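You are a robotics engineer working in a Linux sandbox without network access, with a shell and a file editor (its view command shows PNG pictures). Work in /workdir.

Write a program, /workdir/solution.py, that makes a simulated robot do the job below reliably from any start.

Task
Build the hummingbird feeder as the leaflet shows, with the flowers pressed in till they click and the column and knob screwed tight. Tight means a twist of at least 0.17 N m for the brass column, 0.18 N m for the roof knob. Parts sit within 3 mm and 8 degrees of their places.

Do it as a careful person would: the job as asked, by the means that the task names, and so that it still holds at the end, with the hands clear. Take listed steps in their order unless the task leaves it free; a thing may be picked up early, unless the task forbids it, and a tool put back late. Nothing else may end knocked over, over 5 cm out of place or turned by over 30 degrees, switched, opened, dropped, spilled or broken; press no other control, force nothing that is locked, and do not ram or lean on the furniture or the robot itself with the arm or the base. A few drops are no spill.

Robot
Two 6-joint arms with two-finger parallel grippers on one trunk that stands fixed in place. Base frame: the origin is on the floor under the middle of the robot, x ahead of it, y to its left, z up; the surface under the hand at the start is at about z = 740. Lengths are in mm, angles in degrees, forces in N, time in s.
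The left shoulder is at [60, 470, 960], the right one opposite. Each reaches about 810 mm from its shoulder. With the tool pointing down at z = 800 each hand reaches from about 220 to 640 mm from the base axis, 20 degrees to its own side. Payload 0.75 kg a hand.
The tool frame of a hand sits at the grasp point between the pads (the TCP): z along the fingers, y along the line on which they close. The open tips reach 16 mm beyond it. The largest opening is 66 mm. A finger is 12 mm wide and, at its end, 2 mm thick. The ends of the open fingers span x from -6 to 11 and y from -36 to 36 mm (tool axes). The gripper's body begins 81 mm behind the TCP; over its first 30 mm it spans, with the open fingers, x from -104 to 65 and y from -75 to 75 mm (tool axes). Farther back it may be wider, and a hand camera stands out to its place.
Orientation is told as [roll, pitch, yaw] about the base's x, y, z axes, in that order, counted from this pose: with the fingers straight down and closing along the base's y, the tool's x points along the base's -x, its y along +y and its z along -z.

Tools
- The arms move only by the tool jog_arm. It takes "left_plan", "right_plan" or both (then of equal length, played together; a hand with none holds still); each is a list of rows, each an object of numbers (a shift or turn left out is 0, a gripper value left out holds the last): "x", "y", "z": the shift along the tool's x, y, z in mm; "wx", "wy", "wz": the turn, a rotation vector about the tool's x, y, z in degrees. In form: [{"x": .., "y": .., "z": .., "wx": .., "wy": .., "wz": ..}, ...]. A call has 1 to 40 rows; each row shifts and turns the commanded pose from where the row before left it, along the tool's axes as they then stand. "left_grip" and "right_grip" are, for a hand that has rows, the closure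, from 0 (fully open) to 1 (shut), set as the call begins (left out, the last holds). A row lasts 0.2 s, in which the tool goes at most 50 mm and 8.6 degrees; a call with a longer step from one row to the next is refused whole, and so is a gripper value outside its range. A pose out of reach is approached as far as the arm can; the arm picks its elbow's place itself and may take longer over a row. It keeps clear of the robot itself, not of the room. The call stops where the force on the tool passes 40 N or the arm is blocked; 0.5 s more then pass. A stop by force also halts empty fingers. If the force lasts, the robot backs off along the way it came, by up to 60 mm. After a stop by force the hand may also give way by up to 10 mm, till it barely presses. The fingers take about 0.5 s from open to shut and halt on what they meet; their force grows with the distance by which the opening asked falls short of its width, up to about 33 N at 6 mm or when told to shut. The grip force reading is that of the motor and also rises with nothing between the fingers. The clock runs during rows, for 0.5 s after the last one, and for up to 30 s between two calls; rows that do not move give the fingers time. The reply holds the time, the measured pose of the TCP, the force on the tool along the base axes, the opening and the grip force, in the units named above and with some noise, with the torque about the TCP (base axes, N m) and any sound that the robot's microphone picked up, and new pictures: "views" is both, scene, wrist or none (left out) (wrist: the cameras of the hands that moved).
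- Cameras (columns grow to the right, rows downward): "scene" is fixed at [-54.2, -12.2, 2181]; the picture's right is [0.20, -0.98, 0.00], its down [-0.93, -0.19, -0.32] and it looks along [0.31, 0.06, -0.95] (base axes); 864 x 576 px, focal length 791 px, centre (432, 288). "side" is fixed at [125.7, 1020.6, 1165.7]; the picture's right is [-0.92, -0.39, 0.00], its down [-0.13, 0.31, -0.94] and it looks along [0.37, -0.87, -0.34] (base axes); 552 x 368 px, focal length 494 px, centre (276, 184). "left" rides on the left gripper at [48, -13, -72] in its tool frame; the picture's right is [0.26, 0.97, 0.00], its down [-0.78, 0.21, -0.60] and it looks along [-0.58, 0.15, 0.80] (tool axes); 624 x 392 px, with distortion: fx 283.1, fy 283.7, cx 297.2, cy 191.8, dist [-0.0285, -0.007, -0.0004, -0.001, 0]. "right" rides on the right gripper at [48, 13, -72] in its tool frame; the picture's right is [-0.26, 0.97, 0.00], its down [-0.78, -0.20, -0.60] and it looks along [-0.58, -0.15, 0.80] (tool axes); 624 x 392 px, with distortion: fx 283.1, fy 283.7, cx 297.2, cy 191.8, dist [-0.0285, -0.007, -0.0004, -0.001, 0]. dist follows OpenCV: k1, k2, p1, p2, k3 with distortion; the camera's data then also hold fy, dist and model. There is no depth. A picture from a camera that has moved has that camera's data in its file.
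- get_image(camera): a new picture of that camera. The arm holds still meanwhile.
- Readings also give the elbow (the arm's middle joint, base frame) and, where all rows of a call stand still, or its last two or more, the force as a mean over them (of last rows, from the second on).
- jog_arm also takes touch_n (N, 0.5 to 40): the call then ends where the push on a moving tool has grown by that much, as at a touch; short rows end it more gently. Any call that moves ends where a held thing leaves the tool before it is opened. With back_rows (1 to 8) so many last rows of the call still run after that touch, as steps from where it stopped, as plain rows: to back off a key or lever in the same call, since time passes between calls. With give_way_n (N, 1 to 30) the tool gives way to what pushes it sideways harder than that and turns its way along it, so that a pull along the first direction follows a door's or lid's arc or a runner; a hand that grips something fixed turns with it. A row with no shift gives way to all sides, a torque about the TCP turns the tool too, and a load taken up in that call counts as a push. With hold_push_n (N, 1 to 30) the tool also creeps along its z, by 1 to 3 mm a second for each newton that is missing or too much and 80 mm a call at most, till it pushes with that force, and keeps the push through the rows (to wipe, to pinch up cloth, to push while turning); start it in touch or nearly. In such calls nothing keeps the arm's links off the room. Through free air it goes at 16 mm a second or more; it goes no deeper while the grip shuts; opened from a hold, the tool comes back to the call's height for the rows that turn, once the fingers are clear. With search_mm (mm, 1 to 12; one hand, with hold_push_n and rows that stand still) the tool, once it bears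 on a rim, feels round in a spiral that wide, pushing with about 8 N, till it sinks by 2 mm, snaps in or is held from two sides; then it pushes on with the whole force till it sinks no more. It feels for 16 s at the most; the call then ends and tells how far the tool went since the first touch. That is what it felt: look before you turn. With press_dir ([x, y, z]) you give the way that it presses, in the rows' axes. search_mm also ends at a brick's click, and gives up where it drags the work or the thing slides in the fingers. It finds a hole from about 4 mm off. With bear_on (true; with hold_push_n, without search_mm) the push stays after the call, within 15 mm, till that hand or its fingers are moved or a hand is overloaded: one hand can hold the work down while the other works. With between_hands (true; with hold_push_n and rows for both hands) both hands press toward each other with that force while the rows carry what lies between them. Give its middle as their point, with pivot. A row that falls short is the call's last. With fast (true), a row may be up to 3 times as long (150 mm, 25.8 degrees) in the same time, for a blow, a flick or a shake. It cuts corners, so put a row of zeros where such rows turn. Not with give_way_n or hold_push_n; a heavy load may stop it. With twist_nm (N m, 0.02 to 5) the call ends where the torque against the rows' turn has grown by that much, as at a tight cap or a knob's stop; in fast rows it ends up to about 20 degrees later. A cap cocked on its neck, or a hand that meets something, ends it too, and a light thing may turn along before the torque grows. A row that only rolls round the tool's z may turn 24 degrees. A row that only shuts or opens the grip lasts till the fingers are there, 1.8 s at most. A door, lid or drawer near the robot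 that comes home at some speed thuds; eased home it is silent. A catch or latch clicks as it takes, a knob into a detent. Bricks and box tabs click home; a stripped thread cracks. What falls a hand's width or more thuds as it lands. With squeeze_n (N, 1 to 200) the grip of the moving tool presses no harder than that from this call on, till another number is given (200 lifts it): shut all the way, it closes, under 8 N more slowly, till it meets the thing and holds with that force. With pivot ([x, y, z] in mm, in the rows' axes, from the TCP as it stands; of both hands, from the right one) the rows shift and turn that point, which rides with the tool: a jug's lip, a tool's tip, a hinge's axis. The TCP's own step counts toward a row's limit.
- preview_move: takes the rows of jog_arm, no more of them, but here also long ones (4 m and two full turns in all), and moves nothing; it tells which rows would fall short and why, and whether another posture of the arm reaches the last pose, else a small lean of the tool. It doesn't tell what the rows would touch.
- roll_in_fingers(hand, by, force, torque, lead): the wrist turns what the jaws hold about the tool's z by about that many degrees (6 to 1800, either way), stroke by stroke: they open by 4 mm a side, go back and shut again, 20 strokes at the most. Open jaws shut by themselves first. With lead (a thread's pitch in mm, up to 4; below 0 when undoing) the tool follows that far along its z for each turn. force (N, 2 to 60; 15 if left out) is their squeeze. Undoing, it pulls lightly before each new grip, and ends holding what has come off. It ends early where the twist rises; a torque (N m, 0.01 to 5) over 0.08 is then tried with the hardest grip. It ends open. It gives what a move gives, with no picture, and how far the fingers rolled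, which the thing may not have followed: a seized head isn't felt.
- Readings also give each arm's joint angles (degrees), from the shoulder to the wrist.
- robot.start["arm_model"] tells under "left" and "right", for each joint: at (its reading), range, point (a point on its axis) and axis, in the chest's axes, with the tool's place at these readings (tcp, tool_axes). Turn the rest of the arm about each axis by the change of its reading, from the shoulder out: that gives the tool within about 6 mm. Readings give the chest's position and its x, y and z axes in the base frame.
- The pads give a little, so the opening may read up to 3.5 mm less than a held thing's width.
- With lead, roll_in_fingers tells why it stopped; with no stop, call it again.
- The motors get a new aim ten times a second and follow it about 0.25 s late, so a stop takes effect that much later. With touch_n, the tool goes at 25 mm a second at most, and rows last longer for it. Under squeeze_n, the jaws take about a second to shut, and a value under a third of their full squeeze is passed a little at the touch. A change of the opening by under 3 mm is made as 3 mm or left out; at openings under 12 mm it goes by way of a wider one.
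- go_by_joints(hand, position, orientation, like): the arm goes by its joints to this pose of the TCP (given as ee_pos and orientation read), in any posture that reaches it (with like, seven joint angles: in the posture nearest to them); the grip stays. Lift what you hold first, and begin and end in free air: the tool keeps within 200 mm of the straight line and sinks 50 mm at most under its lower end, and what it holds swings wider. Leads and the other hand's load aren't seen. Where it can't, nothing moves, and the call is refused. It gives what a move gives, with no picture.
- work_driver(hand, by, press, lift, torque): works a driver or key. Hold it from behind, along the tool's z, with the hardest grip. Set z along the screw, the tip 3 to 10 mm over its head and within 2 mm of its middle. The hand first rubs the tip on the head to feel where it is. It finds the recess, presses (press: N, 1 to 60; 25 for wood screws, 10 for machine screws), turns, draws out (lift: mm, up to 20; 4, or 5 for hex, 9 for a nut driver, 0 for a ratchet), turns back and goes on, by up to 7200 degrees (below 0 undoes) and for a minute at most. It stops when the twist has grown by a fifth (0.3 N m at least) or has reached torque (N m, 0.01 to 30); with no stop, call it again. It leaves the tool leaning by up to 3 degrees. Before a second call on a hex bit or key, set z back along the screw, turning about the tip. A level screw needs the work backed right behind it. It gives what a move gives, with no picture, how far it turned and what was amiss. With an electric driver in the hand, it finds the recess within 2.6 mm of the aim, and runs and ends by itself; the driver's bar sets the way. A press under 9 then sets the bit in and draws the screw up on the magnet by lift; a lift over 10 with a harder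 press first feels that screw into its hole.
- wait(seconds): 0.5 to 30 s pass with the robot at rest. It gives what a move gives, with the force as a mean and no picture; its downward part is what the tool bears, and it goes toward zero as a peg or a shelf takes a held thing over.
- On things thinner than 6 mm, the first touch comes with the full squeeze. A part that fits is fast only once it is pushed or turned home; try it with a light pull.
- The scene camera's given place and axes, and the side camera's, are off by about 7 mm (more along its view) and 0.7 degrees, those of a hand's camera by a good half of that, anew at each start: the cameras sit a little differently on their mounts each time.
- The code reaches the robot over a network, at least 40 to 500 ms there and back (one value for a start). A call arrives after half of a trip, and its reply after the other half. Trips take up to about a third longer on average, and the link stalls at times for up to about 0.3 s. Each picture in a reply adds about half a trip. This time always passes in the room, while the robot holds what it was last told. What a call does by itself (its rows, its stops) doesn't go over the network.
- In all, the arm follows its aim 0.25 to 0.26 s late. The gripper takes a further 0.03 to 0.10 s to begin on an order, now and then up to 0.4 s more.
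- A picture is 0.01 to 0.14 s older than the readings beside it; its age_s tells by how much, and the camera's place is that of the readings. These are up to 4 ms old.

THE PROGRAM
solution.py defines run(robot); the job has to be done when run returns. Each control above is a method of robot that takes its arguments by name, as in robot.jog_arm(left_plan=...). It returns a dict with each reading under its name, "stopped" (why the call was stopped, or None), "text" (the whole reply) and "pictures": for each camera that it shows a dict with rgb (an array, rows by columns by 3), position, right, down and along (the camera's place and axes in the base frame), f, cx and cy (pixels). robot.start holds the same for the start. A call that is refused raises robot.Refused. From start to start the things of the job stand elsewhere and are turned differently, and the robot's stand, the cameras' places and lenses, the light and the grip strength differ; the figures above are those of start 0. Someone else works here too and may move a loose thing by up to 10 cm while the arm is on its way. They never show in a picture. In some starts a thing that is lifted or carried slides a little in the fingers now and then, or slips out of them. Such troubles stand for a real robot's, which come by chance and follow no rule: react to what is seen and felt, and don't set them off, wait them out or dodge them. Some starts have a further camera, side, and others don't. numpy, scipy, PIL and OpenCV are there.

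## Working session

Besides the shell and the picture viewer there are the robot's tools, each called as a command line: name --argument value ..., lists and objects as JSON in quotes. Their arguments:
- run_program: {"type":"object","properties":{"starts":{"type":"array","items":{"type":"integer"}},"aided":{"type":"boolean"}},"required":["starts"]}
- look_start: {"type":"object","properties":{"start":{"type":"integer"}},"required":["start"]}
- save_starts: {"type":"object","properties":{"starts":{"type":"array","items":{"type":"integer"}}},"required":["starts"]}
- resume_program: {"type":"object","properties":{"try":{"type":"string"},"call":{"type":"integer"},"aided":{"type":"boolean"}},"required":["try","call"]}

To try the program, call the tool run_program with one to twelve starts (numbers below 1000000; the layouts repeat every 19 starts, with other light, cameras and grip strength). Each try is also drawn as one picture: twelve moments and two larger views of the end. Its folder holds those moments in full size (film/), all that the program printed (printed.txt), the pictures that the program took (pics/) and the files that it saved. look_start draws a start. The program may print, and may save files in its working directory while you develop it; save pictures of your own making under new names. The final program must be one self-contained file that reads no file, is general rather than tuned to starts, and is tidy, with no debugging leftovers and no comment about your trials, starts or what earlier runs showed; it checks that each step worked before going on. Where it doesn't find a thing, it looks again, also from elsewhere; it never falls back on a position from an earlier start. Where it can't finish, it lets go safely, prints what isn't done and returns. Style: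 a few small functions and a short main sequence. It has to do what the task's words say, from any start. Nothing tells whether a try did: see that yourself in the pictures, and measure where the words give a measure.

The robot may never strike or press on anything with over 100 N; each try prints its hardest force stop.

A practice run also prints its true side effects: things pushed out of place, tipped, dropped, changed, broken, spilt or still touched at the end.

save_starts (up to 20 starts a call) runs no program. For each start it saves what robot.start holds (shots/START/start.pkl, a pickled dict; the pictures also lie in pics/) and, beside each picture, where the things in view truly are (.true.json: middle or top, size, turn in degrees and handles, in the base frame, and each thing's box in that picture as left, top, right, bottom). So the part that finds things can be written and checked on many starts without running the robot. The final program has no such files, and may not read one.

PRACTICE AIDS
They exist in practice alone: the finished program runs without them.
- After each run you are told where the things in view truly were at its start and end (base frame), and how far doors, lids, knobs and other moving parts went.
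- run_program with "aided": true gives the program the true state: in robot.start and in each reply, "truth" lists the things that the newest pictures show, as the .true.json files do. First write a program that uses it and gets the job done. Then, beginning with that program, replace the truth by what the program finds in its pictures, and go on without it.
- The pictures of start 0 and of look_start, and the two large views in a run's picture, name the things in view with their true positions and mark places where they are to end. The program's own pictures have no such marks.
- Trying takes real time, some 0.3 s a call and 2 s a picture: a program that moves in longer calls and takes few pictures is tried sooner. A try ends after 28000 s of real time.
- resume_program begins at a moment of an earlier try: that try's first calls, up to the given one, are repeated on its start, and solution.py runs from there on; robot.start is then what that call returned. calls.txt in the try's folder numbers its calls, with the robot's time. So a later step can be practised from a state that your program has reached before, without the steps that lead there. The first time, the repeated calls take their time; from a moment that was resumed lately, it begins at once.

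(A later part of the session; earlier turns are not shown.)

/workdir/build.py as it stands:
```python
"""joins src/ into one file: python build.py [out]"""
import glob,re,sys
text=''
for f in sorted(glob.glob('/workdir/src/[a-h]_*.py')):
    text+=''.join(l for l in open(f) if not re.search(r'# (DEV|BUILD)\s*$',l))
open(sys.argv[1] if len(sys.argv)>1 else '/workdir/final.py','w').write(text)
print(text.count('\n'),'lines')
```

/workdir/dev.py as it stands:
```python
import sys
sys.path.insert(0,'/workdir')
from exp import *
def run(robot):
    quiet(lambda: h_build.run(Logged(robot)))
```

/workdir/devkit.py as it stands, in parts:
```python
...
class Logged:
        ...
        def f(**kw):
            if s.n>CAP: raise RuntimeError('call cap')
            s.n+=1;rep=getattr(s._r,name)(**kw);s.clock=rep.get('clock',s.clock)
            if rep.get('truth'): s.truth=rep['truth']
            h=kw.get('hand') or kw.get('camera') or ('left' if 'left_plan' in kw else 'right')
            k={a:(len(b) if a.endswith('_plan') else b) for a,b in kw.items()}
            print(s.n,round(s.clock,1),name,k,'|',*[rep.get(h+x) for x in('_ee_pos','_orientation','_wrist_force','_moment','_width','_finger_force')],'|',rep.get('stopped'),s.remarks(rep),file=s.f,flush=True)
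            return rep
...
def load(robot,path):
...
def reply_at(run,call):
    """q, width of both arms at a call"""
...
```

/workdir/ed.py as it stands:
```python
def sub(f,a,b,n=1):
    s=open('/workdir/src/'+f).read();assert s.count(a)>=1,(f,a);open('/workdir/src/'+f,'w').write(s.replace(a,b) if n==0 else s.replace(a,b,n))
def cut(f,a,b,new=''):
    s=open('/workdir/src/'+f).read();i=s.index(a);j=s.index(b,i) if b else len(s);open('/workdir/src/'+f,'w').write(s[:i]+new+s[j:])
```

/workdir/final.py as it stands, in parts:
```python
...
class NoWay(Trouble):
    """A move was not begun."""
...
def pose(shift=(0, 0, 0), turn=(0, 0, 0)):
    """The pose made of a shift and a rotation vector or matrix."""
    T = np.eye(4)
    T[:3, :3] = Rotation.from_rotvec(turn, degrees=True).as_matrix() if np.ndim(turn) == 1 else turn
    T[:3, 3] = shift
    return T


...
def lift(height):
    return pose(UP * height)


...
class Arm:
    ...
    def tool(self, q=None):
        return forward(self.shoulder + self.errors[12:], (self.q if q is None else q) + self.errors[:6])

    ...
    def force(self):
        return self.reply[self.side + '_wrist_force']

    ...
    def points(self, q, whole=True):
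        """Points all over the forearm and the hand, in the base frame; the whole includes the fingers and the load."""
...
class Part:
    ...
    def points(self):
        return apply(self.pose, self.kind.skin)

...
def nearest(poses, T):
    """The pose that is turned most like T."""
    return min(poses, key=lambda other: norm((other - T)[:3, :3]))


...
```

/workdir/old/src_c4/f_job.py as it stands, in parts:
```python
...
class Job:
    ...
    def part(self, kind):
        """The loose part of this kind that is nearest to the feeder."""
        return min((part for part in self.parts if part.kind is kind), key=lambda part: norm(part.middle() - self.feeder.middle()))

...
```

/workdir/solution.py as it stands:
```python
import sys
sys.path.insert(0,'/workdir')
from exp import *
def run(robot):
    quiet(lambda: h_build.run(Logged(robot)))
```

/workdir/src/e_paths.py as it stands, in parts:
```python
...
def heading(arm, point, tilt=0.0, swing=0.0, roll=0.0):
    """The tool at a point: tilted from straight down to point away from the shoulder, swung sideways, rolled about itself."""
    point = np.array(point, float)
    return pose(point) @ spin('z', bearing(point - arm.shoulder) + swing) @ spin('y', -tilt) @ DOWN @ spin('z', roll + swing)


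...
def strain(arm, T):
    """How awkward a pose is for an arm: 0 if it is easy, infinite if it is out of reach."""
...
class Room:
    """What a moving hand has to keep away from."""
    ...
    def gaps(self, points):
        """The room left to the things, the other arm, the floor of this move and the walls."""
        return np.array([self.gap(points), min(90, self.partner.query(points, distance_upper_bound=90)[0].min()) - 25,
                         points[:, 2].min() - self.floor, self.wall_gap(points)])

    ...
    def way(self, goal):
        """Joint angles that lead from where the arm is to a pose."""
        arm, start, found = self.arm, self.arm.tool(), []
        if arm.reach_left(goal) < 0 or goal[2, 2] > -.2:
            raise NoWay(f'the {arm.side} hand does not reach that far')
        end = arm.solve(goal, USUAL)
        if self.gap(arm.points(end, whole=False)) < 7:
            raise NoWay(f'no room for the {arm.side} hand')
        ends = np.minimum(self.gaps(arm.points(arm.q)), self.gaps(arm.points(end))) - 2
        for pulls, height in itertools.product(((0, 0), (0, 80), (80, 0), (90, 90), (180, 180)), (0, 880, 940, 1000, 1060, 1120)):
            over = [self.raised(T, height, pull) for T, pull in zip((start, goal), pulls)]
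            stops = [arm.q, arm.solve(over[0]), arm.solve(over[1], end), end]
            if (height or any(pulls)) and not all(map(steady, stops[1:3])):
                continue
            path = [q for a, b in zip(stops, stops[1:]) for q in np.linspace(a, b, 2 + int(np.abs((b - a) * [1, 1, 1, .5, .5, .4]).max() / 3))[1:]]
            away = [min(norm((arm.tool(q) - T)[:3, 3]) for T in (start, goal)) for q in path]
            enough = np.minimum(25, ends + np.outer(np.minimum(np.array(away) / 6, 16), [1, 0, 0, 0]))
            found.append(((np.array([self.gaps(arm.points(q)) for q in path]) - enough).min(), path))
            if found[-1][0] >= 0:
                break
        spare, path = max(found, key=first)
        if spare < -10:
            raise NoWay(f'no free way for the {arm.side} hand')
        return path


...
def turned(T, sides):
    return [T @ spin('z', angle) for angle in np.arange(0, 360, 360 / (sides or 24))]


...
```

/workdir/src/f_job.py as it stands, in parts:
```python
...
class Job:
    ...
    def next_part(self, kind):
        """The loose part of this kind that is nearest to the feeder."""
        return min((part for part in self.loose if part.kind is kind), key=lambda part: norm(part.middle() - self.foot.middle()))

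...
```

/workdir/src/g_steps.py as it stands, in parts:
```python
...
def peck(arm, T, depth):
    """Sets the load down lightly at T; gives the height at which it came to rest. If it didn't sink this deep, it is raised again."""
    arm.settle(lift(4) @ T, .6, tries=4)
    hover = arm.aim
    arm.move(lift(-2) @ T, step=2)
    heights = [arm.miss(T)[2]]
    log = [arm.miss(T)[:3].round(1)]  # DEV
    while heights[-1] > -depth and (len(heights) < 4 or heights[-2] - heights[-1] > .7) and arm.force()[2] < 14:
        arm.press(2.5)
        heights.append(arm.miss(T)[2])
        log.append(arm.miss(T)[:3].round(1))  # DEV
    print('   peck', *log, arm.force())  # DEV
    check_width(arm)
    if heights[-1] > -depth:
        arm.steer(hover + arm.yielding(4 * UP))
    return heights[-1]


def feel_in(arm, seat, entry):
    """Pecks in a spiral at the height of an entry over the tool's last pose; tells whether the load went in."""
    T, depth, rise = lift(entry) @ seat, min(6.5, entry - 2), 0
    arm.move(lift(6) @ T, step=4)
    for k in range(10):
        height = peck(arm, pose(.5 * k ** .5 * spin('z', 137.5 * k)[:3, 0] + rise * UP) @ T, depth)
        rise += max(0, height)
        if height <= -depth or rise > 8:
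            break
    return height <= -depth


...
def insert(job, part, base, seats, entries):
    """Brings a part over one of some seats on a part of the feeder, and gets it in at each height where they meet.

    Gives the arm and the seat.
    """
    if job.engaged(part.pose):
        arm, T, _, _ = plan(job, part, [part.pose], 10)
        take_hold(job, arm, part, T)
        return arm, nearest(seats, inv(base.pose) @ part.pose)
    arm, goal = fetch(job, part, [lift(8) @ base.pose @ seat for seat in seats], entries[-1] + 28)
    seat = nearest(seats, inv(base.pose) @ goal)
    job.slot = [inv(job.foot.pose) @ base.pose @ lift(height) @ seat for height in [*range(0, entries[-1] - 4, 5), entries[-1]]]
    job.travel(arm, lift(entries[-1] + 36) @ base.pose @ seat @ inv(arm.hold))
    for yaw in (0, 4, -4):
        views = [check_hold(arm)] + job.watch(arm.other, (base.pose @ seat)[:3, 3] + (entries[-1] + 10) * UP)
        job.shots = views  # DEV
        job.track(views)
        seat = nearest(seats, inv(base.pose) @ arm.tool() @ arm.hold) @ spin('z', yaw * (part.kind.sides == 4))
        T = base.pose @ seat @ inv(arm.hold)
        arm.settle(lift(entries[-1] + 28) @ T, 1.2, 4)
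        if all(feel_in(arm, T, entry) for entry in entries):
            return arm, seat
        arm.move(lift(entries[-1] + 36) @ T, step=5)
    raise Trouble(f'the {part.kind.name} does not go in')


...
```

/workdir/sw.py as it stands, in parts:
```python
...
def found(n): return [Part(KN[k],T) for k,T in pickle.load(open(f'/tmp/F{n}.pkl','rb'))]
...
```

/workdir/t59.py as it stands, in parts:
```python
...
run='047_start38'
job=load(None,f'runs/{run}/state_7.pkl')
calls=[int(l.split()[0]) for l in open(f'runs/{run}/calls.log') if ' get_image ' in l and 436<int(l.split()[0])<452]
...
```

```bash
cd /workdir && cat > t64.py <<'EOF'
from devkit import *
from h_build import *
import e_paths,inspect
def show(job,arm,goal):
    room=Room(job,arm)
    src=inspect.getsource(Room.way).replace("spare, path = max(found, key=first)","print(np.round([f[0] for f in found]),ends);spare, path = max(found, key=first)[:2];[print(arm.tool(q)[:3,3].round(),self.gaps(arm.points(q)).round()) for q in path[::2]]")
    import textwrap;ns=dict(vars(e_paths));exec(textwrap.dedent(src),ns)
    try: ns['way'](room,goal)
    except NoWay as e: print(e)
run='048_start51'
job=load(None,f'runs/{run}/state_4.pkl');q,w=reply_at(run,226)
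for a in job.arms: a.q=q[a.side];a.width=w[a.side]
arm=job.arms[0];part=job.next_part(BASIN);arm.load=part;arm.hold=inv(lift(-40)@arm.tool())@part.pose
seat=nearest(turned(lift(106),4),inv(job.foot.pose)@part.pose)
for s in turned(lift(106),4):
    g=lift(64+36)@job.foot.pose@s@inv(arm.hold)
    if strain(arm,g)<3: print('goal',g[:3,3],strain(arm,g));show(job,arm,g)
run='048_start53'
job=load(None,f'runs/{run}/state_7.pkl')
arm=job.arms[0];print(arm.tool()[:3,3],arm.other.tool()[:3,3]);show(job,arm,heading(arm,(330,.9*470,1020)))
EOF
python t64.py
```

```text
goal [392.    97.99 973.1 ] 0.0
[-22. -21. -13. -12. -11. -11. -24. -14. -13. -12. -11. -11. -24. -23. -14. -14. -13. -13. -23. -14. -14. -14. -13. -13. -11. -13. -14. -14. -14. -14.] [ 20.71  63.   -22.44  37.79]
[474. 225. 809.] [ 22.  65. -20.  48.]
[458. 235. 810.] [ 18.  65. -19.  65.]
[440. 245. 811.] [ 16.  65. -18.  82.]
[422. 256. 811.] [ 16.  65. -17. 101.]
[402. 268. 811.] [ 17.  65. -17. 121.]
[382. 280. 811.] [ 16.  65. -18. 107.]
[361. 292. 810.] [ 15.  65. -19.  86.]
[339. 305. 809.] [ 15.  65. -20.  64.]
[326. 300. 825.] [35. 65. -4. 49.]
[320. 278. 860.] [53. 65. 31. 60.]
[308. 259. 896.] [56. 65. 68. 49.]
[292. 243. 934.] [ 60.  65. 106.  32.]
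[272. 232. 973.] [ 60.  65. 145.  65.]
[288. 214. 978.] [ 60.  65. 150.  70.]
[304. 197. 982.] [ 60.  65. 154.  74.]
[319. 180. 984.] [ 60.  65. 156.  76.]
[334. 163. 985.] [ 54.  65. 157.  77.]
[348. 147. 985.] [ 48.  65. 156.  87.]
[362. 132. 983.] [ 48.  65. 155. 101.]
[374. 118. 980.] [ 48.  65. 152. 114.]
[386. 104. 976.] [ 43.  65. 147. 126.]
no free way for the left hand
goal [389.76 101.99 973.12] 2.3870114384278067
[-24. -16. -13. -12. -11. -11. -23. -13. -13. -12. -11. -11. -24. -21. -14. -14. -13. -13. -20. -14. -14. -14. -13. -13. -11. -13. -14. -14. -14. -14.] [ 20.71  63.   -22.44  37.79]
[474. 225. 809.] [ 22.  65. -20.  48.]
[458. 235. 810.] [ 18.  65. -19.  65.]
[440. 245. 811.] [ 16.  65. -18.  82.]
[422. 256. 811.] [ 16.  65. -17. 101.]
[402. 268. 811.] [ 17.  65. -17. 121.]
[382. 280. 811.] [ 16.  65. -18. 107.]
[361. 292. 810.] [ 15.  65. -19.  86.]
[339. 305. 809.] [ 15.  65. -20.  64.]
[325. 297. 830.] [41. 65.  1. 47.]
[314. 271. 876.] [50. 65. 47. 56.]
[295. 250. 924.] [60. 65. 95. 37.]
[270. 236. 973.] [ 60.  65. 145.  65.]
[286. 218. 978.] [ 60.  65. 150.  70.]
[301. 201. 982.] [ 60.  65. 154.  74.]
[316. 184. 984.] [ 60.  65. 156.  76.]
[331. 168. 985.] [ 54.  65. 157.  77.]
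[345. 152. 985.] [ 48.  65. 156.  87.]
[359. 136. 983.] [ 48.  65. 155. 101.]
[372. 122. 980.] [ 49.  65. 152. 114.]
[384. 108. 976.] [ 43.  65. 147. 126.]
no free way for the left hand
[264.83 -62.72 964.74] [395.78 -81.28 923.91]
[-48. -48. -48. -47. -48. -46. -48. -48. -48. -48. -46. -44. -40. -40. -40. -41. -47. -11. -25. -25. -25. -26. -31. -15.] [ 58.    28.22 145.47  65.47]
[264. -54. 989.] [ 60.  23. 172.  92.]
[ 262.  -35. 1036.] [ 60.  15. 218. 138.]
[ 259.  -11. 1079.] [ 60.  14. 262. 182.]
[ 254.   17. 1120.] [ 60.  44. 303. 223.]
[ 288.   52. 1119.] [ 60.  28. 299. 219.]
[ 316.   89. 1118.] [ 60.  25. 296. 216.]
[ 338.  127. 1117.] [ 60.  36. 294. 214.]
[ 354.  165. 1116.] [ 60.  61. 292. 212.]
[ 366.  203. 1115.] [ 60.  65. 291. 211.]
[ 373.  240. 1115.] [ 60.  65. 290. 210.]
[ 375.  275. 1115.] [ 60.  65. 291. 211.]
[ 373.  308. 1115.] [ 60.  65. 291. 211.]
[ 368.  339. 1116.] [ 60.  65. 293. 213.]
[ 360.  367. 1117.] [ 60.  65. 296. 216.]
[ 349.  391. 1118.] [ 60.  65. 299. 219.]
[ 337.  413. 1119.] [ 60.  65. 302. 222.]
[ 332.  423. 1106.] [ 60.  65. 290. 210.]
[ 334.  422. 1077.] [ 60.  65. 261. 181.]
[ 333.  422. 1049.] [ 60.  65. 233. 153.]
[ 330.  423. 1020.] [ 60.  65. 204. 124.]
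no free way for the left hand
```

```bash
cd /workdir && python - <<'EOF'
from ed import *
sub('e_paths.py','''            enough = np.minimum(25, ends + np.outer(np.minimum(np.array(away) / 6, 16), [1, 0, 0, 0]))
            found.append(((np.array([self.gaps(arm.points(q)) for q in path]) - enough).min(), path))
            if found[-1][0] >= 0:
                break
        spare, path = max(found, key=first)
        if spare < -10:
            raise NoWay(f'no free way for the {arm.side} hand')
        return path
''','''            gaps = np.array([self.gaps(arm.points(q)) for q in path])
            spare = (gaps - np.minimum(25, ends + np.outer(np.minimum(np.array(away) / 6, 16), [1, 0, 0, 0]))).min()
            if spare >= 0:
                return path
            if (gaps > np.minimum(12, ends - 10)).all():
                found.append((spare - len(path) / 20, path))
        if not found:
            raise NoWay(f'no free way for the {arm.side} hand')
        return max(found, key=first)[1]
''')
sub('g_steps.py','''def feel_in(arm, seat, entry):''','''def feel_in(arm, seat, entry, pitch):''')
sub('g_steps.py','''pose(.5 * k ** .5 * spin''','''pose(pitch * k ** .5 * spin''')
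sub('g_steps.py','''for yaw in (0, 4, -4):''','''for yaw, pitch in ((0, .55), (4, .7), (-4, .9)):''')
sub('g_steps.py','''feel_in(arm, T, entry) for''','''feel_in(arm, T, entry, pitch) for''')
EOF
sed -i 's/.replace("spare, path = max.*$/.replace("return max(found, key=first)[1]","print(np.round([f[0] for f in found]),ends);[print(arm.tool(q)[:3,3].round(),self.gaps(arm.points(q)).round()) for q in max(found,key=first)[1][::3]]")/' t64.py; python t64.py; grep -h -B12 -A3 'peck.*' runs/048_start48/log.txt | grep -A14 -B3 -- '-1.6\] \[' | head -5; grep -c . runs/048_start53/log.txt; awk '/plan roof/,/checkpoint 13/' runs/048_start53/log.txt | cut -c1-220
```

```text
goal [392.    97.99 973.1 ] 0.0
[-13. -13. -13. -13. -15. -14. -13. -13. -13. -15. -15. -15. -15. -16. -15. -15. -14. -15. -13. -15. -16. -16. -16.] [ 20.71  63.   -22.44  37.79]
[488. 217. 828.] [13. 65. -1. 39.]
[499. 211. 889.] [36. 65. 60. 44.]
[500. 210. 953.] [ 60.  65. 124.  58.]
[ 493.  214. 1018.] [ 60.  65. 189.  82.]
[ 469.  211. 1061.] [ 60.  65. 232. 116.]
[ 428.  186. 1063.] [ 60.  65. 235. 158.]
[ 384.  168. 1063.] [ 60.  65. 234. 155.]
[ 339.  158. 1060.] [ 60.  65. 232. 152.]
[ 367.  126. 1020.] [ 60.  65. 191. 112.]
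[392.  98. 973.] [ 42.  65. 145. 131.]
goal [389.76 101.99 973.12] 2.3870114384278067
[-13. -13. -12. -12. -14. -14. -13. -13. -13. -15. -15. -14. -15. -15. -15. -15. -14. -14. -13. -15. -16. -16. -16.] [ 20.71  63.   -22.44  37.79]
[488. 217. 828.] [13. 65. -1. 39.]
[499. 211. 889.] [36. 65. 60. 44.]
[500. 210. 953.] [ 60.  65. 124.  58.]
[ 493.  214. 1018.] [ 60.  65. 189.  82.]
[ 469.  199. 1060.] [ 60.  65. 231. 115.]
[ 425.  138. 1060.] [ 60.  65. 231. 160.]
[ 391.  101. 1048.] [ 60.  65. 219. 140.]
[ 392.   99. 1011.] [ 60.  65. 182. 134.]
[390. 102. 973.] [ 42.  65. 145. 131.]
[264.83 -62.72 964.74] [395.78 -81.28 923.91]
[-13.] [ 58.    28.22 145.47  65.47]
[264. -54. 989.] [ 60.  23. 172.  92.]
[ 261.  -23. 1058.] [ 60.  14. 241. 161.]
[ 254.   17. 1120.] [ 60.  44. 303. 223.]
[ 302.   70. 1118.] [ 60.  24. 298. 218.]
[ 338.  127. 1117.] [ 60.  36. 294. 214.]
[ 361.  184. 1116.] [ 60.  65. 291. 211.]
[ 373.  240. 1115.] [ 60.  65. 290. 210.]
[ 375.  292. 1115.] [ 60.  65. 291. 211.]
[ 368.  339. 1116.] [ 60.  65. 293. 213.]
[ 355.  379. 1117.] [ 60.  65. 297. 217.]
[ 337.  413. 1119.] [ 60.  65. 302. 222.]
[ 333.  422. 1092.] [ 60.  65. 276. 196.]
[ 333.  422. 1049.] [ 60.  65. 233. 153.]
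   peck [-0.6  0.2  0.5] [-0.7  0.1 -1.3] [-0.7 -0.  -1.3] [-0.9 -0.3 -1.4] [-0.3, -0.9, 5.3]
   peck [ 1.1 -0.2  1.1] [ 1.3  0.7 -1. ] [ 1.3  0.6 -0.9] [ 1.3  0.5 -0.9] [-0.6, -0.4, 5.7]
   peck [-0.   0.3  1.9] [ 0.3  0.9 -1.4] [ 0.2  0.9 -1.3] [ 0.3  0.8 -1.3] [-2.4, -4.2, 9.2]
   peck [-0.3  1.2 -1.5] [-0.3  1.5 -1.6] [-0.2  1.3 -1.6] [-0.2  1.2 -1.6] [0.9, -0.2, 10.7]
   peck [ 0.5  0.7 -0.8] [ 0.5  0.9 -1. ] [ 0.3  0.7 -1.1] [ 0.2  0.4 -1.1] [3.0, 4.1, 5.7]
306
  plan roof right tilt 5 final [380. -71. 939.] cost 2 here 0
  rebase right [ 0.1 -0.2 -0.5  0.1  0.3  1.9]
  seen [-0.39  0.67  0.08 -0.04  0.13 -0.03] 0.75 0.76
  gripped 24.5 [-0.1  -0.74 -0.45] 33.4
  rebase right [ 0.1  0.1 -0.8 -1.7  0.2  0.8]
  hold [ 0.28 -0.06 -0.    0.11 -0.36 -0.01] 0.76 24.5
  track [0.73 0.73 0.73] [-1.68  0.02  0.03  0.02 -0.03  0.02] other [ 1.9  -0.87 -0.26] [ 1.89 -0.28 -0.37] hold [-0.06 -0.02  0.04 -0.04  0.15  0.  ] top [0.1 0.  0.2 0.3] [0.   0.   0.   0.57 0.28 0.68 0.64 0.76]
   peck [ 0.1  0.3 -4.4] [-0.6  0.  -6.1] [-0.8  0.2 -5.7] [-1.  0. -6.] [1.8, 3.5, -1.5]
   peck [ 1.3 -0.1 -0.2] [-0.1 -0.1 -3.3] [-0.5 -0.3 -4.7] [-0.7 -0.7 -5.2] [-1.7, -0.5, -2.5]
   peck [ 0.5  0.1 -0.1] [ 0.5  0.2 -0.1] [ 0.3 -0.1 -0.2] [-0.2 -0.7 -0.2] [0.6, 2.0, 3.6]
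   peck [-0.1 -0.1 -1.2] [-0.4  0.  -4.6] [-1.3 -0.8 -5.1] [-1.4 -0.9 -4.7] [-3.2, -2.4, -4.2]
   peck [ 0.1  0.2 -0.4] [ 0.1  0.3 -0.6] [ 0.1  0.3 -0.6] [-0.2 -0.2 -0.6] [3.8, 5.3, 1.0]
   peck [-0.3  0.6 -0.3] [-0.8  1.  -2.9] [-1.1  0.8 -3. ] [-1.1  0.7 -3.4] [-1.8, -0.6, -0.7]
   peck [-0.3  0.6 -0.3] [-0.9  0.4 -2.4] [-0.7  0.8 -2.2] [-0.8  0.2 -2.8] [1.7, 1.9, 0.7]
   peck [ 0.1  0.5 -0.3] [-0.1  1.3 -2.3] [-0.2  1.1 -3.6] [-0.7  0.4 -4.1] [-2.3, -1.2, -2.2]
   peck [ 0.5 -0.4 -0.1] [ 0.5 -0.3 -0. ] [ 0.6 -0.2 -0.1] [ 0.7 -0.2 -0.1] [-0.2, -0.9, 9.3]
   peck [-0.6 -0.5 -0.1] [-0.6 -0.6 -0.1] [-0.6 -0.6 -0.2] [-0.5 -0.7 -0.2] [2.2, 2.3, 3.7]
  hold [ 0.01  0.03 -0.16  0.07 -0.28 -0.01] 0.78 24.3
  track [0.72 0.72 0.72] [-2.14  0.14 -0.19 -0.03  0.09 -0.36] other [ 2.   -0.96 -0.28] [ 2.11  0.06 -0.56] hold [-0.02 -0.01  0.04 -0.01  0.05  0.  ] top [-0.  -0.   0.3  1.2] [0.   0.   0.   0.26 0.   0.69 0.63 0.76]
   peck [-1.2 -1.8 -0.1] [-1.  -1.6 -0.1] [-0.9 -1.4 -0.1] [-1.6, 0.2, 15.2]
   peck [ 0.2 -0.5 -3.9] [ 0.1 -0.6 -5.5] [-0.8 -0.7 -5.4] [-0.8 -0.8 -6.2] [-0.7 -0.8 -6.6] [3.8, 5.0, -0.1]
  lowered 1 [-0.05  0.2   1.47  0.32  0.06  0.08] [6.6, 10.8, 5.7]
  track [0.73 0.75] [-0.77  0.05  1.5   0.38 -0.28  0.56] other [ 1.75 -0.83 -0.62] hold  top [-0.1 -0.1  0.3 -0. ] [0.   0.   0.   0.2  0.14 0.66 0.56 0.76]
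  top 0.76 0.44 0.3
== checkpoint 13 call 906 t 1789
```

```bash
cd /workdir && python - <<'EOF'
from ed import *
sub('g_steps.py','''    while heights[-1] > -depth and (len(heights) < 4 or heights[-2] - heights[-1] > .7) and arm.force()[2] < 14:
''','''    while heights[-1] > -depth and arm.force()[2] < 14 and (len(heights) < (4 if arm.force()[2] > 3 else 7) or heights[-2] - heights[-1] > .7):
''')
EOF
python build.py && python -c "import final" && cmp solution.py dev.py && echo same; free -m
```

```text
1862 lines
same
               total        used        free      shared  buff/cache   available
Mem:            3984         414        3253          13         570        3570
Swap:              0           0           0
```

run_program --starts '[48,54,55,56,57,58,59,60]' --aided true

```text
start 48: the program ran to its end; ended at 1672 s after 879 calls; force stops 0; side effects: none; picture: runs/049_start48/film.png
truly, at the start (base frame, mm): feeder foot middle [382.0, 4.0, 824.0], turned -169.0 degrees; ant moat middle [377.0, 153.0, 757.0], turned 57.0 degrees; bamboo spacer middle [366.0, 248.0, 757.0], turned -138.0 degrees; perch ring middle [501.0, 331.0, 750.0], turned -90.0 degrees; nectar basin middle [542.0, 103.0, 754.0], turned -77.0 degrees; feeder cover middle [525.0, -156.0, 750.0], turned -86.0 degrees; feeder roof middle [549.0, -314.0, 757.0], turned -91.0 degrees; feeder flower middle [388.0, -342.0, 753.0], turned -167.0 degrees; feeder flower middle [559.0, -42.0, 753.0], turned -85.0 degrees; feeder flower middle [340.0, -306.0, 753.0], turned 6.0 degrees; feeder flower middle [343.0, -221.0, 753.0], turned -94.0 degrees; brass column middle [404.0, -403.0, 751.0], turned 161.0 degrees; roof knob middle [359.0, -142.0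, 755.0], turned 77.0 degrees; shaft cap middle [435.0, -491.0, 758.0], turned -90.0 degrees; hummingbird feeder leaflet middle [729.0, 217.0, 873.0], turned -90.0 degrees
truly, at the end (base frame, mm): feeder foot middle [386.0, 81.0, 824.0], turned -140.0 degrees; ant moat middle [386.0, 81.0, 775.0], turned 40.0 degrees; bamboo spacer middle [386.0, 81.0, 809.0], turned -115.0 degrees; perch ring middle [387.0, 80.0, 836.0], turned -142.0 degrees; nectar basin middle [387.0, 80.0, 860.0], turned -53.0 degrees; feeder cover middle [387.0, 80.0, 884.0], turned -143.0 degrees; feeder roof middle [386.0, 80.0, 949.0], turned 20.0 degrees; feeder flower middle [352.0, 55.0, 880.0], turned -54.0 degrees; feeder flower middle [413.0, 46.0, 880.0], turned -82.0 degrees; feeder flower middle [361.0, 115.0, 880.0], turned 91.0 degrees; feeder flower middle [421.0, 106.0, 880.0], turned 8.0 degrees; brass column middle [386.0, 81.0, 936.0], turned -100.0 degrees; roof knob middle [386.0, 81.0, 981.0], turned -40.0 degrees; shaft cap middle [435.0, -491.0, 758.0], turned -90.0 degrees; steel thumb nut middle [435.0, -561.0, 757.0], turned -90.0 degrees; little crank middle [500.0, -579.0, 781.0], turned -90.0 degrees
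Trouble: the ant moat is not in the fingers
The feeder is built.

start 54: the program ran to its end; ended at 1418 s after 737 calls; force stops 0; side effects: none; picture: runs/049_start54/film.png
truly, at the start (base frame, mm): feeder foot middle [479.0, 1.0, 824.0], turned -78.0 degrees; ant moat middle [345.0, 121.0, 757.0], turned -2.0 degrees; bamboo spacer middle [297.0, 4.0, 757.0], turned -56.0 degrees; perch ring middle [454.0, 407.0, 750.0], turned 89.0 degrees; nectar basin middle [490.0, 202.0, 754.0], turned -100.0 degrees; feeder cover middle [500.0, -148.0, 750.0], turned -90.0 degrees; feeder roof middle [478.0, -344.0, 757.0], turned -2.0 degrees; feeder flower middle [297.0, -144.0, 753.0], turned -113.0 degrees; feeder flower middle [363.0, -88.0, 753.0], turned 20.0 degrees; feeder flower middle [293.0, -401.0, 753.0], turned -27.0 degrees; feeder flower middle [375.0, -416.0, 753.0], turned 1.0 degrees; brass column middle [426.0, -210.0, 751.0], turned -10.0 degrees; roof knob middle [309.0, -303.0, 755.0], turned 121.0 degrees; shaft cap middle [385.0, -491.0, 758.0], turned -90.0 degrees; crab trap leaflet middle [681.0, -207.0, 873.0], turned 90.0 degrees; steel thumb nut middle [385.0, -561.0, 757.0], turned -90.0 degrees
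truly, at the end (base frame, mm): feeder foot middle [393.0, 77.0, 824.0], turned -52.0 degrees; ant moat middle [393.0, 78.0, 775.0], turned -51.0 degrees; bamboo spacer middle [392.0, 76.0, 809.0], turned -154.0 degrees; perch ring middle [392.0, 77.0, 836.0], turned 35.0 degrees; nectar basin middle [393.0, 77.0, 860.0], turned -55.0 degrees; feeder cover middle [393.0, 77.0, 884.0], turned -145.0 degrees; feeder roof middle [393.0, 77.0, 949.0], turned -72.0 degrees; feeder flower middle [428.0, 102.0, 880.0], turned -120.0 degrees; feeder flower middle [418.0, 42.0, 880.0], turned -23.0 degrees; feeder flower middle [368.0, 112.0, 880.0], turned 169.0 degrees; feeder flower middle [358.0, 52.0, 880.0], turned 114.0 degrees; brass column middle [393.0, 77.0, 936.0], turned 49.0 degrees; roof knob middle [393.0, 77.0, 981.0], turned -144.0 degrees; shaft cap middle [385.0, -491.0, 758.0], turned -90.0 degrees; steel thumb nut middle [385.0, -561.0, 757.0], turned -90.0 degrees; little crank middle [450.0, -579.0, 781.0], turned -90.0 degrees
The feeder is built.

start 55: the program ran to its end; ended at 602 s after 215 calls; force stops 0; side effects: none; picture: runs/049_start55/film.png
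truly, at the start (base frame, mm): feeder foot middle [516.0, -93.0, 824.0], turned -94.0 degrees; ant moat middle [363.0, 138.0, 757.0], turned -20.0 degrees; bamboo spacer middle [386.0, -1.0, 757.0], turned -64.0 degrees; perch ring middle [503.0, 317.0, 750.0], turned 169.0 degrees; nectar basin middle [504.0, 106.0, 754.0], turned -82.0 degrees; feeder cover middle [546.0, -244.0, 750.0], turned -84.0 degrees; feeder roof middle [539.0, -416.0, 757.0], turned -90.0 degrees; feeder flower middle [343.0, -342.0, 753.0], turned -79.0 degrees; feeder flower middle [345.0, -535.0, 753.0], turned -20.0 degrees; feeder flower middle [309.0, -402.0, 753.0], turned 99.0 degrees; feeder flower middle [416.0, -403.0, 761.0], turned -52.0 degrees; brass column middle [441.0, -455.0, 759.0], turned 0.0 degrees; roof knob middle [351.0, -75.0, 755.0], turned 138.0 degrees; shaft cap middle [435.0, -591.0, 758.0], turned -90.0 degrees; crab trap leaflet middle [731.0, -307.0, 873.0], turned 90.0 degrees; steel thumb nut middle [435.0, -661.0, 757.0], turned -90.0 degrees
truly, at the end (base frame, mm): feeder foot middle [437.0, -155.0, 835.0], turned -178.0 degrees; ant moat middle [363.0, 138.0, 757.0], turned -20.0 degrees; bamboo spacer middle [386.0, -1.0, 757.0], turned -64.0 degrees; perch ring middle [503.0, 317.0, 750.0], turned 169.0 degrees; nectar basin middle [504.0, 106.0, 754.0], turned -82.0 degrees; feeder cover middle [546.0, -244.0, 750.0], turned -84.0 degrees; feeder roof middle [539.0, -416.0, 757.0], turned -90.0 degrees; feeder flower middle [343.0, -342.0, 753.0], turned -79.0 degrees; feeder flower middle [345.0, -535.0, 753.0], turned -20.0 degrees; feeder flower middle [309.0, -402.0, 753.0], turned 99.0 degrees; feeder flower middle [416.0, -403.0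, 761.0], turned -52.0 degrees; brass column middle [441.0, -455.0, 759.0], turned 0.0 degrees; roof knob middle [350.0, -274.0, 755.0], turned 112.0 degrees; shaft cap middle [435.0, -591.0, 758.0], turned -90.0 degrees; steel thumb nut middle [435.0, -661.0, 757.0], turned -90.0 degrees; steering oar middle [620.0, 566.0, 782.0], turned -90.0 degrees
Trouble: the feeder is not where it was
Trouble: the feeder is not where it was
Trouble: the feeder is not where it was
Trouble: the feeder is not where it was
Trouble: the feeder is not where it was
Trouble: the feeder is not where it was
Trouble: the feeder is not where it was
Giving up, as this step keeps going wrong. Not done: foot, ant moat, spacer, perch ring, basin, cover, flower,

start 56: the program ran to its end; ended at 1779 s after 850 calls; force stops 0; side effects: none; picture: runs/049_start56/film.png
truly, at the start (base frame, mm): feeder foot middle [481.0, -4.0, 824.0], turned -95.0 degrees; ant moat middle [320.0, 222.0, 757.0], turned -49.0 degrees; bamboo spacer middle [336.0, 55.0, 757.0], turned 56.0 degrees; perch ring middle [469.0, 404.0, 750.0], turned -78.0 degrees; nectar basin middle [480.0, 200.0, 754.0], turned -64.0 degrees; feeder cover middle [503.0, -151.0, 750.0], turned -87.0 degrees; feeder roof middle [501.0, -339.0, 757.0], turned -89.0 degrees; feeder flower middle [320.0, -313.0, 753.0], turned -122.0 degrees; feeder flower middle [311.0, -387.0, 753.0], turned -71.0 degrees; feeder flower middle [291.0, -106.0, 753.0], turned -160.0 degrees; feeder flower middle [343.0, -51.0, 753.0], turned -35.0 degrees; brass column middle [276.0, -233.0, 751.0], turned -34.0 degrees; roof knob middle [284.0, -51.0, 755.0], turned -170.0 degrees; crab trap leaflet middle [681.0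, -207.0, 873.0], turned 90.0 degrees; shaft cap middle [385.0, -491.0, 758.0], turned -90.0 degrees
truly, at the end (base frame, mm): feeder foot middle [355.0, 96.0, 824.0], turned -146.0 degrees; ant moat middle [355.0, 97.0, 775.0], turned -56.0 degrees; bamboo spacer middle [355.0, 97.0, 809.0], turned 51.0 degrees; perch ring middle [355.0, 96.0, 836.0], turned -153.0 degrees; nectar basin middle [356.0, 96.0, 860.0], turned -148.0 degrees; feeder cover middle [355.0, 96.0, 884.0], turned -147.0 degrees; feeder roof middle [355.0, 96.0, 949.0], turned -154.0 degrees; feeder flower middle [332.0, 132.0, 880.0], turned 29.0 degrees; feeder flower middle [319.0, 73.0, 880.0], turned 65.0 degrees; feeder flower middle [391.0, 120.0, 880.0], turned -152.0 degrees; feeder flower middle [378.0, 60.0, 880.0], turned -55.0 degrees; brass column middle [355.0, 96.0, 936.0], turned -124.0 degrees; roof knob middle [355.0, 96.0, 981.0], turned 131.0 degrees; shaft cap middle [385.0, -491.0, 758.0], turned -90.0 degrees; steel thumb nut middle [385.0, -561.0, 757.0], turned -90.0 degrees; little crank middle [450.0, -579.0, 781.0], turned -90.0 degrees
The feeder is built.

start 57: the program ran to its end; ended at 1438 s after 818 calls; force stops 0; side effects: none; picture: runs/049_start57/film.png
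truly, at the start (base frame, mm): feeder foot middle [535.0, 43.0, 824.0], turned -90.0 degrees; ant moat middle [390.0, 308.0, 757.0], turned -125.0 degrees; bamboo spacer middle [503.0, 305.0, 757.0], turned 70.0 degrees; perch ring middle [500.0, 472.0, 750.0], turned 92.0 degrees; nectar basin middle [546.0, 194.0, 754.0], turned -86.0 degrees; feeder cover middle [549.0, -109.0, 750.0], turned -86.0 degrees; feeder roof middle [538.0, -267.0, 757.0], turned -90.0 degrees; feeder flower middle [363.0, -202.0, 753.0], turned 90.0 degrees; feeder flower middle [428.0, 136.0, 753.0], turned 38.0 degrees; feeder flower middle [327.0, -88.0, 753.0], turned -63.0 degrees; feeder flower middle [404.0, 34.0, 753.0], turned -102.0 degrees; brass column middle [346.0, -154.0, 751.0], turned -180.0 degrees; roof knob middle [436.0, -325.0, 763.0], turned 165.0 degrees; shaft cap middle [435.0, -441.0, 758.0], turned -90.0 degrees
truly, at the end (base frame, mm): feeder foot middle [378.0, 80.0, 824.0], turned 115.0 degrees; ant moat middle [378.0, 80.0, 775.0], turned -153.0 degrees; bamboo spacer middle [377.0, 80.0, 809.0], turned 44.0 degrees; perch ring middle [378.0, 80.0, 836.0], turned 23.0 degrees; nectar basin middle [378.0, 80.0, 860.0], turned -158.0 degrees; feeder cover middle [378.0, 80.0, 884.0], turned -71.0 degrees; feeder roof middle [378.0, 80.0, 949.0], turned -19.0 degrees; feeder flower middle [392.0, 39.0, 880.0], turned 52.0 degrees; feeder flower middle [364.0, 121.0, 880.0], turned 84.0 degrees; feeder flower middle [337.0, 66.0, 880.0], turned -132.0 degrees; feeder flower middle [418.0, 94.0, 880.0], turned -104.0 degrees; brass column middle [378.0, 80.0, 936.0], turned 155.0 degrees; roof knob middle [378.0, 80.0, 981.0], turned -133.0 degrees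; shaft cap middle [435.0, -441.0, 758.0], turned -90.0 degrees; steel thumb nut middle [435.0, -511.0, 757.0], turned -90.0 degrees; little crank middle [500.0, -529.0, 781.0], turned -90.0 degrees
The feeder is built.

start 58: the program ran to its end; ended at 1553 s after 881 calls; force stops 0; side effects: none; picture: runs/049_start58/film.png
truly, at the start (base frame, mm): feeder foot middle [457.0, 11.0, 824.0], turned -98.0 degrees; ant moat middle [325.0, 238.0, 757.0], turned -18.0 degrees; bamboo spacer middle [305.0, -146.0, 757.0], turned 97.0 degrees; perch ring middle [478.0, 327.0, 750.0], turned -90.0 degrees; nectar basin middle [496.0, 157.0, 754.0], turned -90.0 degrees; feeder cover middle [483.0, -152.0, 750.0], turned -15.0 degrees; feeder roof middle [484.0, -337.0, 757.0], turned -90.0 degrees; feeder flower middle [331.0, 46.0, 753.0], turned -153.0 degrees; feeder flower middle [284.0, -349.0, 753.0], turned 155.0 degrees; feeder flower middle [301.0, -62.0, 753.0], turned -137.0 degrees; feeder flower middle [391.0, 131.0, 753.0], turned 153.0 degrees; brass column middle [297.0, -251.0, 751.0], turned -1.0 degrees; roof knob middle [354.0, -75.0, 755.0], turned -75.0 degrees; shaft cap middle [385.0, -491.0, 758.0], turned -90.0 degrees; crab trap leaflet middle [681.0, -207.0, 873.0], turned 90.0 degrees; steel thumb nut middle [385.0, -561.0, 757.0], turned -90.0 degrees
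truly, at the end (base frame, mm): feeder foot middle [359.0, 75.0, 824.0], turned -137.0 degrees; ant moat middle [359.0, 76.0, 775.0], turned -46.0 degrees; bamboo spacer middle [359.0, 74.0, 809.0], turned 5.0 degrees; perch ring middle [359.0, 75.0, 836.0], turned -141.0 degrees; nectar basin middle [359.0, 75.0, 860.0], turned -51.0 degrees; feeder cover middle [359.0, 75.0, 884.0], turned -54.0 degrees; feeder roof middle [359.0, 75.0, 949.0], turned 21.0 degrees; feeder flower middle [333.0, 110.0, 880.0], turned -174.0 degrees; feeder flower middle [384.0, 40.0, 880.0], turned 50.0 degrees; feeder flower middle [393.0, 100.0, 880.0], turned 154.0 degrees; feeder flower middle [324.0, 50.0, 880.0], turned -171.0 degrees; brass column middle [359.0, 75.0, 936.0], turned -176.0 degrees; roof knob middle [359.0, 75.0, 981.0], turned -137.0 degrees; shaft cap middle [385.0, -491.0, 758.0], turned -90.0 degrees; steel thumb nut middle [385.0, -561.0, 757.0], turned -90.0 degrees; little crank middle [450.0, -579.0, 781.0], turned -90.0 degrees
The feeder is built.

start 59: the program ran to its end; ended at 1612 s after 932 calls; force stops 0; side effects: none; picture: runs/049_start59/film.png
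truly, at the start (base frame, mm): feeder foot middle [519.0, 43.0, 824.0], turned -88.0 degrees; ant moat middle [359.0, 263.0, 757.0], turned -88.0 degrees; bamboo spacer middle [349.0, 101.0, 757.0], turned -77.0 degrees; perch ring middle [475.0, 461.0, 750.0], turned -135.0 degrees; nectar basin middle [544.0, 235.0, 754.0], turned -89.0 degrees; feeder cover middle [536.0, -114.0, 750.0], turned -93.0 degrees; feeder roof middle [542.0, -273.0, 757.0], turned -88.0 degrees; feeder flower middle [355.0, 171.0, 753.0], turned -95.0 degrees; feeder flower middle [339.0, -14.0, 753.0], turned -51.0 degrees; feeder flower middle [551.0, -380.0, 753.0], turned 5.0 degrees; feeder flower middle [343.0, -135.0, 753.0], turned -60.0 degrees; brass column middle [360.0, -217.0, 752.0], turned 17.0 degrees; roof knob middle [375.0, -368.0, 755.0], turned -140.0 degrees; shaft cap middle [435.0, -441.0, 758.0], turned -90.0 degrees; steel thumb nut middle [435.0, -511.0, 757.0], turned -90.0 degrees; little crank middle [500.0, -529.0, 781.0], turned -90.0 degrees
truly, at the end (base frame, mm): feeder foot middle [409.0, 91.0, 824.0], turned 128.0 degrees; ant moat middle [408.0, 91.0, 775.0], turned -52.0 degrees; bamboo spacer middle [409.0, 91.0, 809.0], turned 26.0 degrees; perch ring middle [408.0, 91.0, 836.0], turned 124.0 degrees; nectar basin middle [409.0, 91.0, 860.0], turned -146.0 degrees; feeder cover middle [409.0, 91.0, 884.0], turned -146.0 degrees; feeder roof middle [409.0, 91.0, 949.0], turned 11.0 degrees; feeder flower middle [445.0, 115.0, 880.0], turned -152.0 degrees; feeder flower middle [433.0, 55.0, 880.0], turned -132.0 degrees; feeder flower middle [373.0, 67.0, 880.0], turned 94.0 degrees; feeder flower middle [385.0, 127.0, 880.0], turned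 -36.0 degrees; brass column middle [409.0, 91.0, 936.0], turned 172.0 degrees; roof knob middle [409.0, 91.0, 981.0], turned -35.0 degrees; shaft cap middle [435.0, -441.0, 758.0], turned -90.0 degrees; steel thumb nut middle [435.0, -511.0, 757.0], turned -90.0 degrees; little crank middle [500.0, -529.0, 781.0], turned -90.0 degrees
Trouble: the right hand was stopped: stopped in row 4 (right hand): the held thing left the tool; the commande
The feeder is built.

start 60: the program ran to its end; ended at 693 s after 390 calls; force stops 1, the hardest at 40 N; side effects: none; picture: runs/049_start60/film.png
truly, at the start (base frame, mm): feeder foot middle [425.0, 57.0, 824.0], turned -87.0 degrees; ant moat middle [381.0, 239.0, 757.0], turned -67.0 degrees; bamboo spacer middle [353.0, -84.0, 757.0], turned 77.0 degrees; perch ring middle [528.0, 377.0, 750.0], turned -90.0 degrees; nectar basin middle [522.0, 209.0, 754.0], turned -83.0 degrees; feeder cover middle [552.0, -99.0, 750.0], turned -88.0 degrees; feeder roof middle [546.0, -260.0, 757.0], turned -87.0 degrees; feeder flower middle [513.0, -367.0, 753.0], turned 158.0 degrees; feeder flower middle [334.0, -147.0, 753.0], turned -100.0 degrees; feeder flower middle [532.0, 35.0, 753.0], turned 90.0 degrees; feeder flower middle [382.0, -152.0, 749.0], turned -48.0 degrees; brass column middle [332.0, -276.0, 751.0], turned -179.0 degrees; roof knob middle [419.0, -258.0, 763.0], turned -79.0 degrees; shaft cap middle [435.0, -441.0, 758.0], turned -90.0 degrees; steel thumb nut middle [435.0, -511.0, 757.0], turned -90.0 degrees; hummingbird feeder leaflet middle [729.0, 267.0, 873.0], turned -90.0 degrees
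truly, at the end (base frame, mm): feeder foot middle [381.0, 77.0, 824.0], turned -132.0 degrees; ant moat middle [380.0, 77.0, 775.0], turned -40.0 degrees; bamboo spacer middle [380.0, 78.0, 809.0], turned 26.0 degrees; perch ring middle [381.0, 77.0, 836.0], turned -132.0 degrees; nectar basin middle [381.0, 77.0, 860.0], turned -133.0 degrees; feeder cover middle [532.0, -91.0, 754.0], turned 28.0 degrees; feeder roof middle [546.0, -260.0, 757.0], turned -87.0 degrees; feeder flower middle [513.0, -367.0, 753.0], turned 158.0 degrees; feeder flower middle [374.0, 253.0, 749.0], turned -73.0 degrees; feeder flower middle [512.0, -53.0, 754.0], turned 121.0 degrees; feeder flower middle [382.0, -152.0, 749.0], turned -48.0 degrees; brass column middle [332.0, -276.0, 751.0], turned -179.0 degrees; roof knob middle [419.0, -258.0, 763.0], turned -79.0 degrees; shaft cap middle [435.0, -441.0, 758.0], turned -90.0 degrees; steel thumb nut middle [435.0, -511.0, 757.0], turned -90.0 degrees; little crank middle [500.0, -529.0, 781.0], turned -90.0 degrees
Trouble: no hand gets a view
Trouble: no hand gets a view
Trouble: no hand gets a view
Trouble: no hand gets a view
Trouble: no hand gets a view
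Trouble: no hand gets a view
Trouble: no hand gets a view
Giving up, as this step keeps going wrong. Not done: flower, flower, flower, column, screwing the column, roof
```

```bash
cd /workdir && cut -c1-190 runs/049_start55/log.txt | head -60
```

```text
calibration 2824 1131 533 0.118
== checkpoint survey call 38 t 120
  site [518.2  -89.31] -> [ 374.51 -110.  ] [660. 478.] 60.0 room 73.0
  plan knob right tilt 0 final [ 355. -270.  740.] cost 0 here 0
  seen [ 0.05  0.91  0.65  0.06  0.13 -1.24] 0.71 0.81
  touched 26.7 5.5
  gripped 26.5 [-0.4   1.2  -1.78] 33.4
  hold [ 0.02  0.17 -0.14  0.51 -0.14  0.08] 0.73 26.5
  set down [-0.65 -0.95  2.06 -0.09  0.11  0.01] [-6.9, -4.8, 15.2]
  plan foot right tilt 30 final [ 375. -110.  740.] cost 6 here 0
  track [0.73] [-0.84 -0.09 -0.07  0.02  0.18 -0.12] other hold  top [-0.  -0.  -0.  -1.9] [0.73]
  gripped 11.8 [ 0.78  0.55 -0.91] 32.7
   drag [-141.   -20.2   -0.2    0.1   -1.   -41.8] [-3.6, -2.6, -8.9] 11.8
   drag [-132.8   -9.9   -1.4    0.4    0.1  -33.5] [14.6, 7.4, -2.6] 12.0
   drag [-111.7   -4.5   -4.6    0.7    0.7  -26.8] [13.2, 2.8, -2.4] 12.0
   drag [-93.1  -3.8  -9.1   0.7   1.6 -20.7] [15.1, 3.8, 1.6] 12.0
   drag [-72.   -8.3 -14.8  -0.1   2.8 -15.4] [14.5, 5.3, 4.6] 12.0
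   drag [-47.7 -14.1 -16.   -0.7   3.7 -11.3] [12.7, 7.1, 10.4] 12.7
   drag [-27.4 -10.5 -13.6  -1.7   4.4  -5.5] [12.3, 7.4, 10.6] 14.3
   drag [ 8.9 -5.4 -2.1 -1.5  2.8 -1.8] [3.8, 6.7, 9.8] 14.7
   drag [ 9.3 -2.2 -1.8 -1.1  2.7 -1.3] [-1.1, 2.8, 14.0] 14.6
   drag [-0.8  3.  -4.8 -1.2  2.9  0.1] [-2.0, -3.8, 12.3] 14.3
  track [0.22 0.22] [ 0.43 -0.78 -0.49  0.08 -0.12 -0.09] other [ 0.39 -0.18  0.07] hold  top [ 0.  -0.  -0.2 -1.5] [0.22]
Trouble: the feeder is not where it was
TROUBLE at call 84 
  found feeder [ 439.76 -163.46  740.03] -30.0 0.35
  track [0.36 0.37] [-0.34  0.17  0.73 -0.18  0.08 -0.12] other [ 4.2  -1.11  2.47] [-2.33 -0.82 -2.59] [-1.58  3.07  1.04] hold  top [-0.  -0.   0.3 -1.9] [0.37]
Trouble: the feeder is not where it was
TROUBLE at call 98 
  found feeder [ 546.47 -241.39  739.94] -16.0 0.33
  track [0.36 0.36] [ 0.4   0.38 -0.13 -0.29  0.11  0.05] other [-1.34 -1.12  0.08] [0.01 1.8  0.34] [-2.04  1.09 -0.17] hold  top [-0.   0.  -0.1  0.8] [0.36]
Trouble: the feeder is not where it was
TROUBLE at call 112 
  found feeder [ 545.96 -241.35  739.96] -19.0 0.34
  track [0.35 0.36] [-0.26  0.71  0.51 -0.23  0.15 -0.14] other [ 2.74 -2.84  2.42] [-0.44  0.38  0.43] [-2.55  0.41 -0.78] hold  top [-0.  -0.   0.2 -2.3] [0.36]
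Trouble: the feeder is not where it was
TROUBLE at call 126 
  found feeder [ 546.87 -242.34  739.96] 30.0 0.34
  track [0.36 0.37] [-0.38  0.7  -0.11 -0.17  0.16 -0.17] other [ 0.68 -5.5   1.59] [-0.62  3.14 -1.83] [-0.83  2.05 -1.6 ] hold  top [-0.  -0.  -0.  -2.7] [0.37]
Trouble: the feeder is not where it was
TROUBLE at call 140 
  found feeder [ 546.45 -241.54  739.93] 6.0 0.34
  track [0.36 0.37] [-0.72  1.76  0.79 -0.08  0.1  -0.11] other [ 2.31 -3.79  0.87] [3.61 3.2  1.78] [-2.67  0.78 -0.99] hold  top [-0.  -0.   0.3 -1.7] [0.37]
Trouble: the feeder is not where it was
TROUBLE at call 154 
  found feeder [ 546.77 -242.21  739.99] 18.0 0.34
  track [0.34 0.35] [-0.89  1.21  0.12 -0.1   0.17  0.06] other [4.06 2.23 0.47] [-2.82  1.65 -0.82] [-3.08  1.23 -2.42] hold  top [-0.  -0.   0.1  0.9] [0.35]
Trouble: the feeder is not where it was
TROUBLE at call 168 
  found feeder [ 440.48 -162.89  740.04] -21.0 0.33
  track [0.34 0.37] [-0.33  0.41 -0.4  -0.13  0.33  0.02] other [ 0.01 -4.68  1.08] [-1.24 -2.22 -1.07] [-1.05  4.49  1.68] hold  top [-0.  -0.  -0.2  0.3] [0.37]
Trouble: the feeder is not where it was
TROUBLE at call 182 
  found feeder [ 546.81 -241.68  739.95] 30.0 0.33
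  track [0.35 0.36] [-0.73 -0.7   0.32 -0.24 -0.02 -0.2 ] other [ 2.55  1.06 -0.41] [0.97 3.18 0.62] [-4.37  3.22 -3.19] hold  top [ 0.  -0.   0.1 -3.3] [0.36]
Trouble: the feeder is not where it was
TROUBLE at call 196 
  found feeder [ 546.64 -240.96  739.94] -37.0 0.33
  track [0.35 0.36] [-1.4   0.06 -0.16 -0.07 -0.02 -0.08] other [2.27 0.05 0.52] [-2.34  4.83 -0.62] [ 1.22 -0.97 -0.19] hold  top [-0.  -0.  -0.1 -1.4] [0.36]
Trouble: the feeder is not where it was
```

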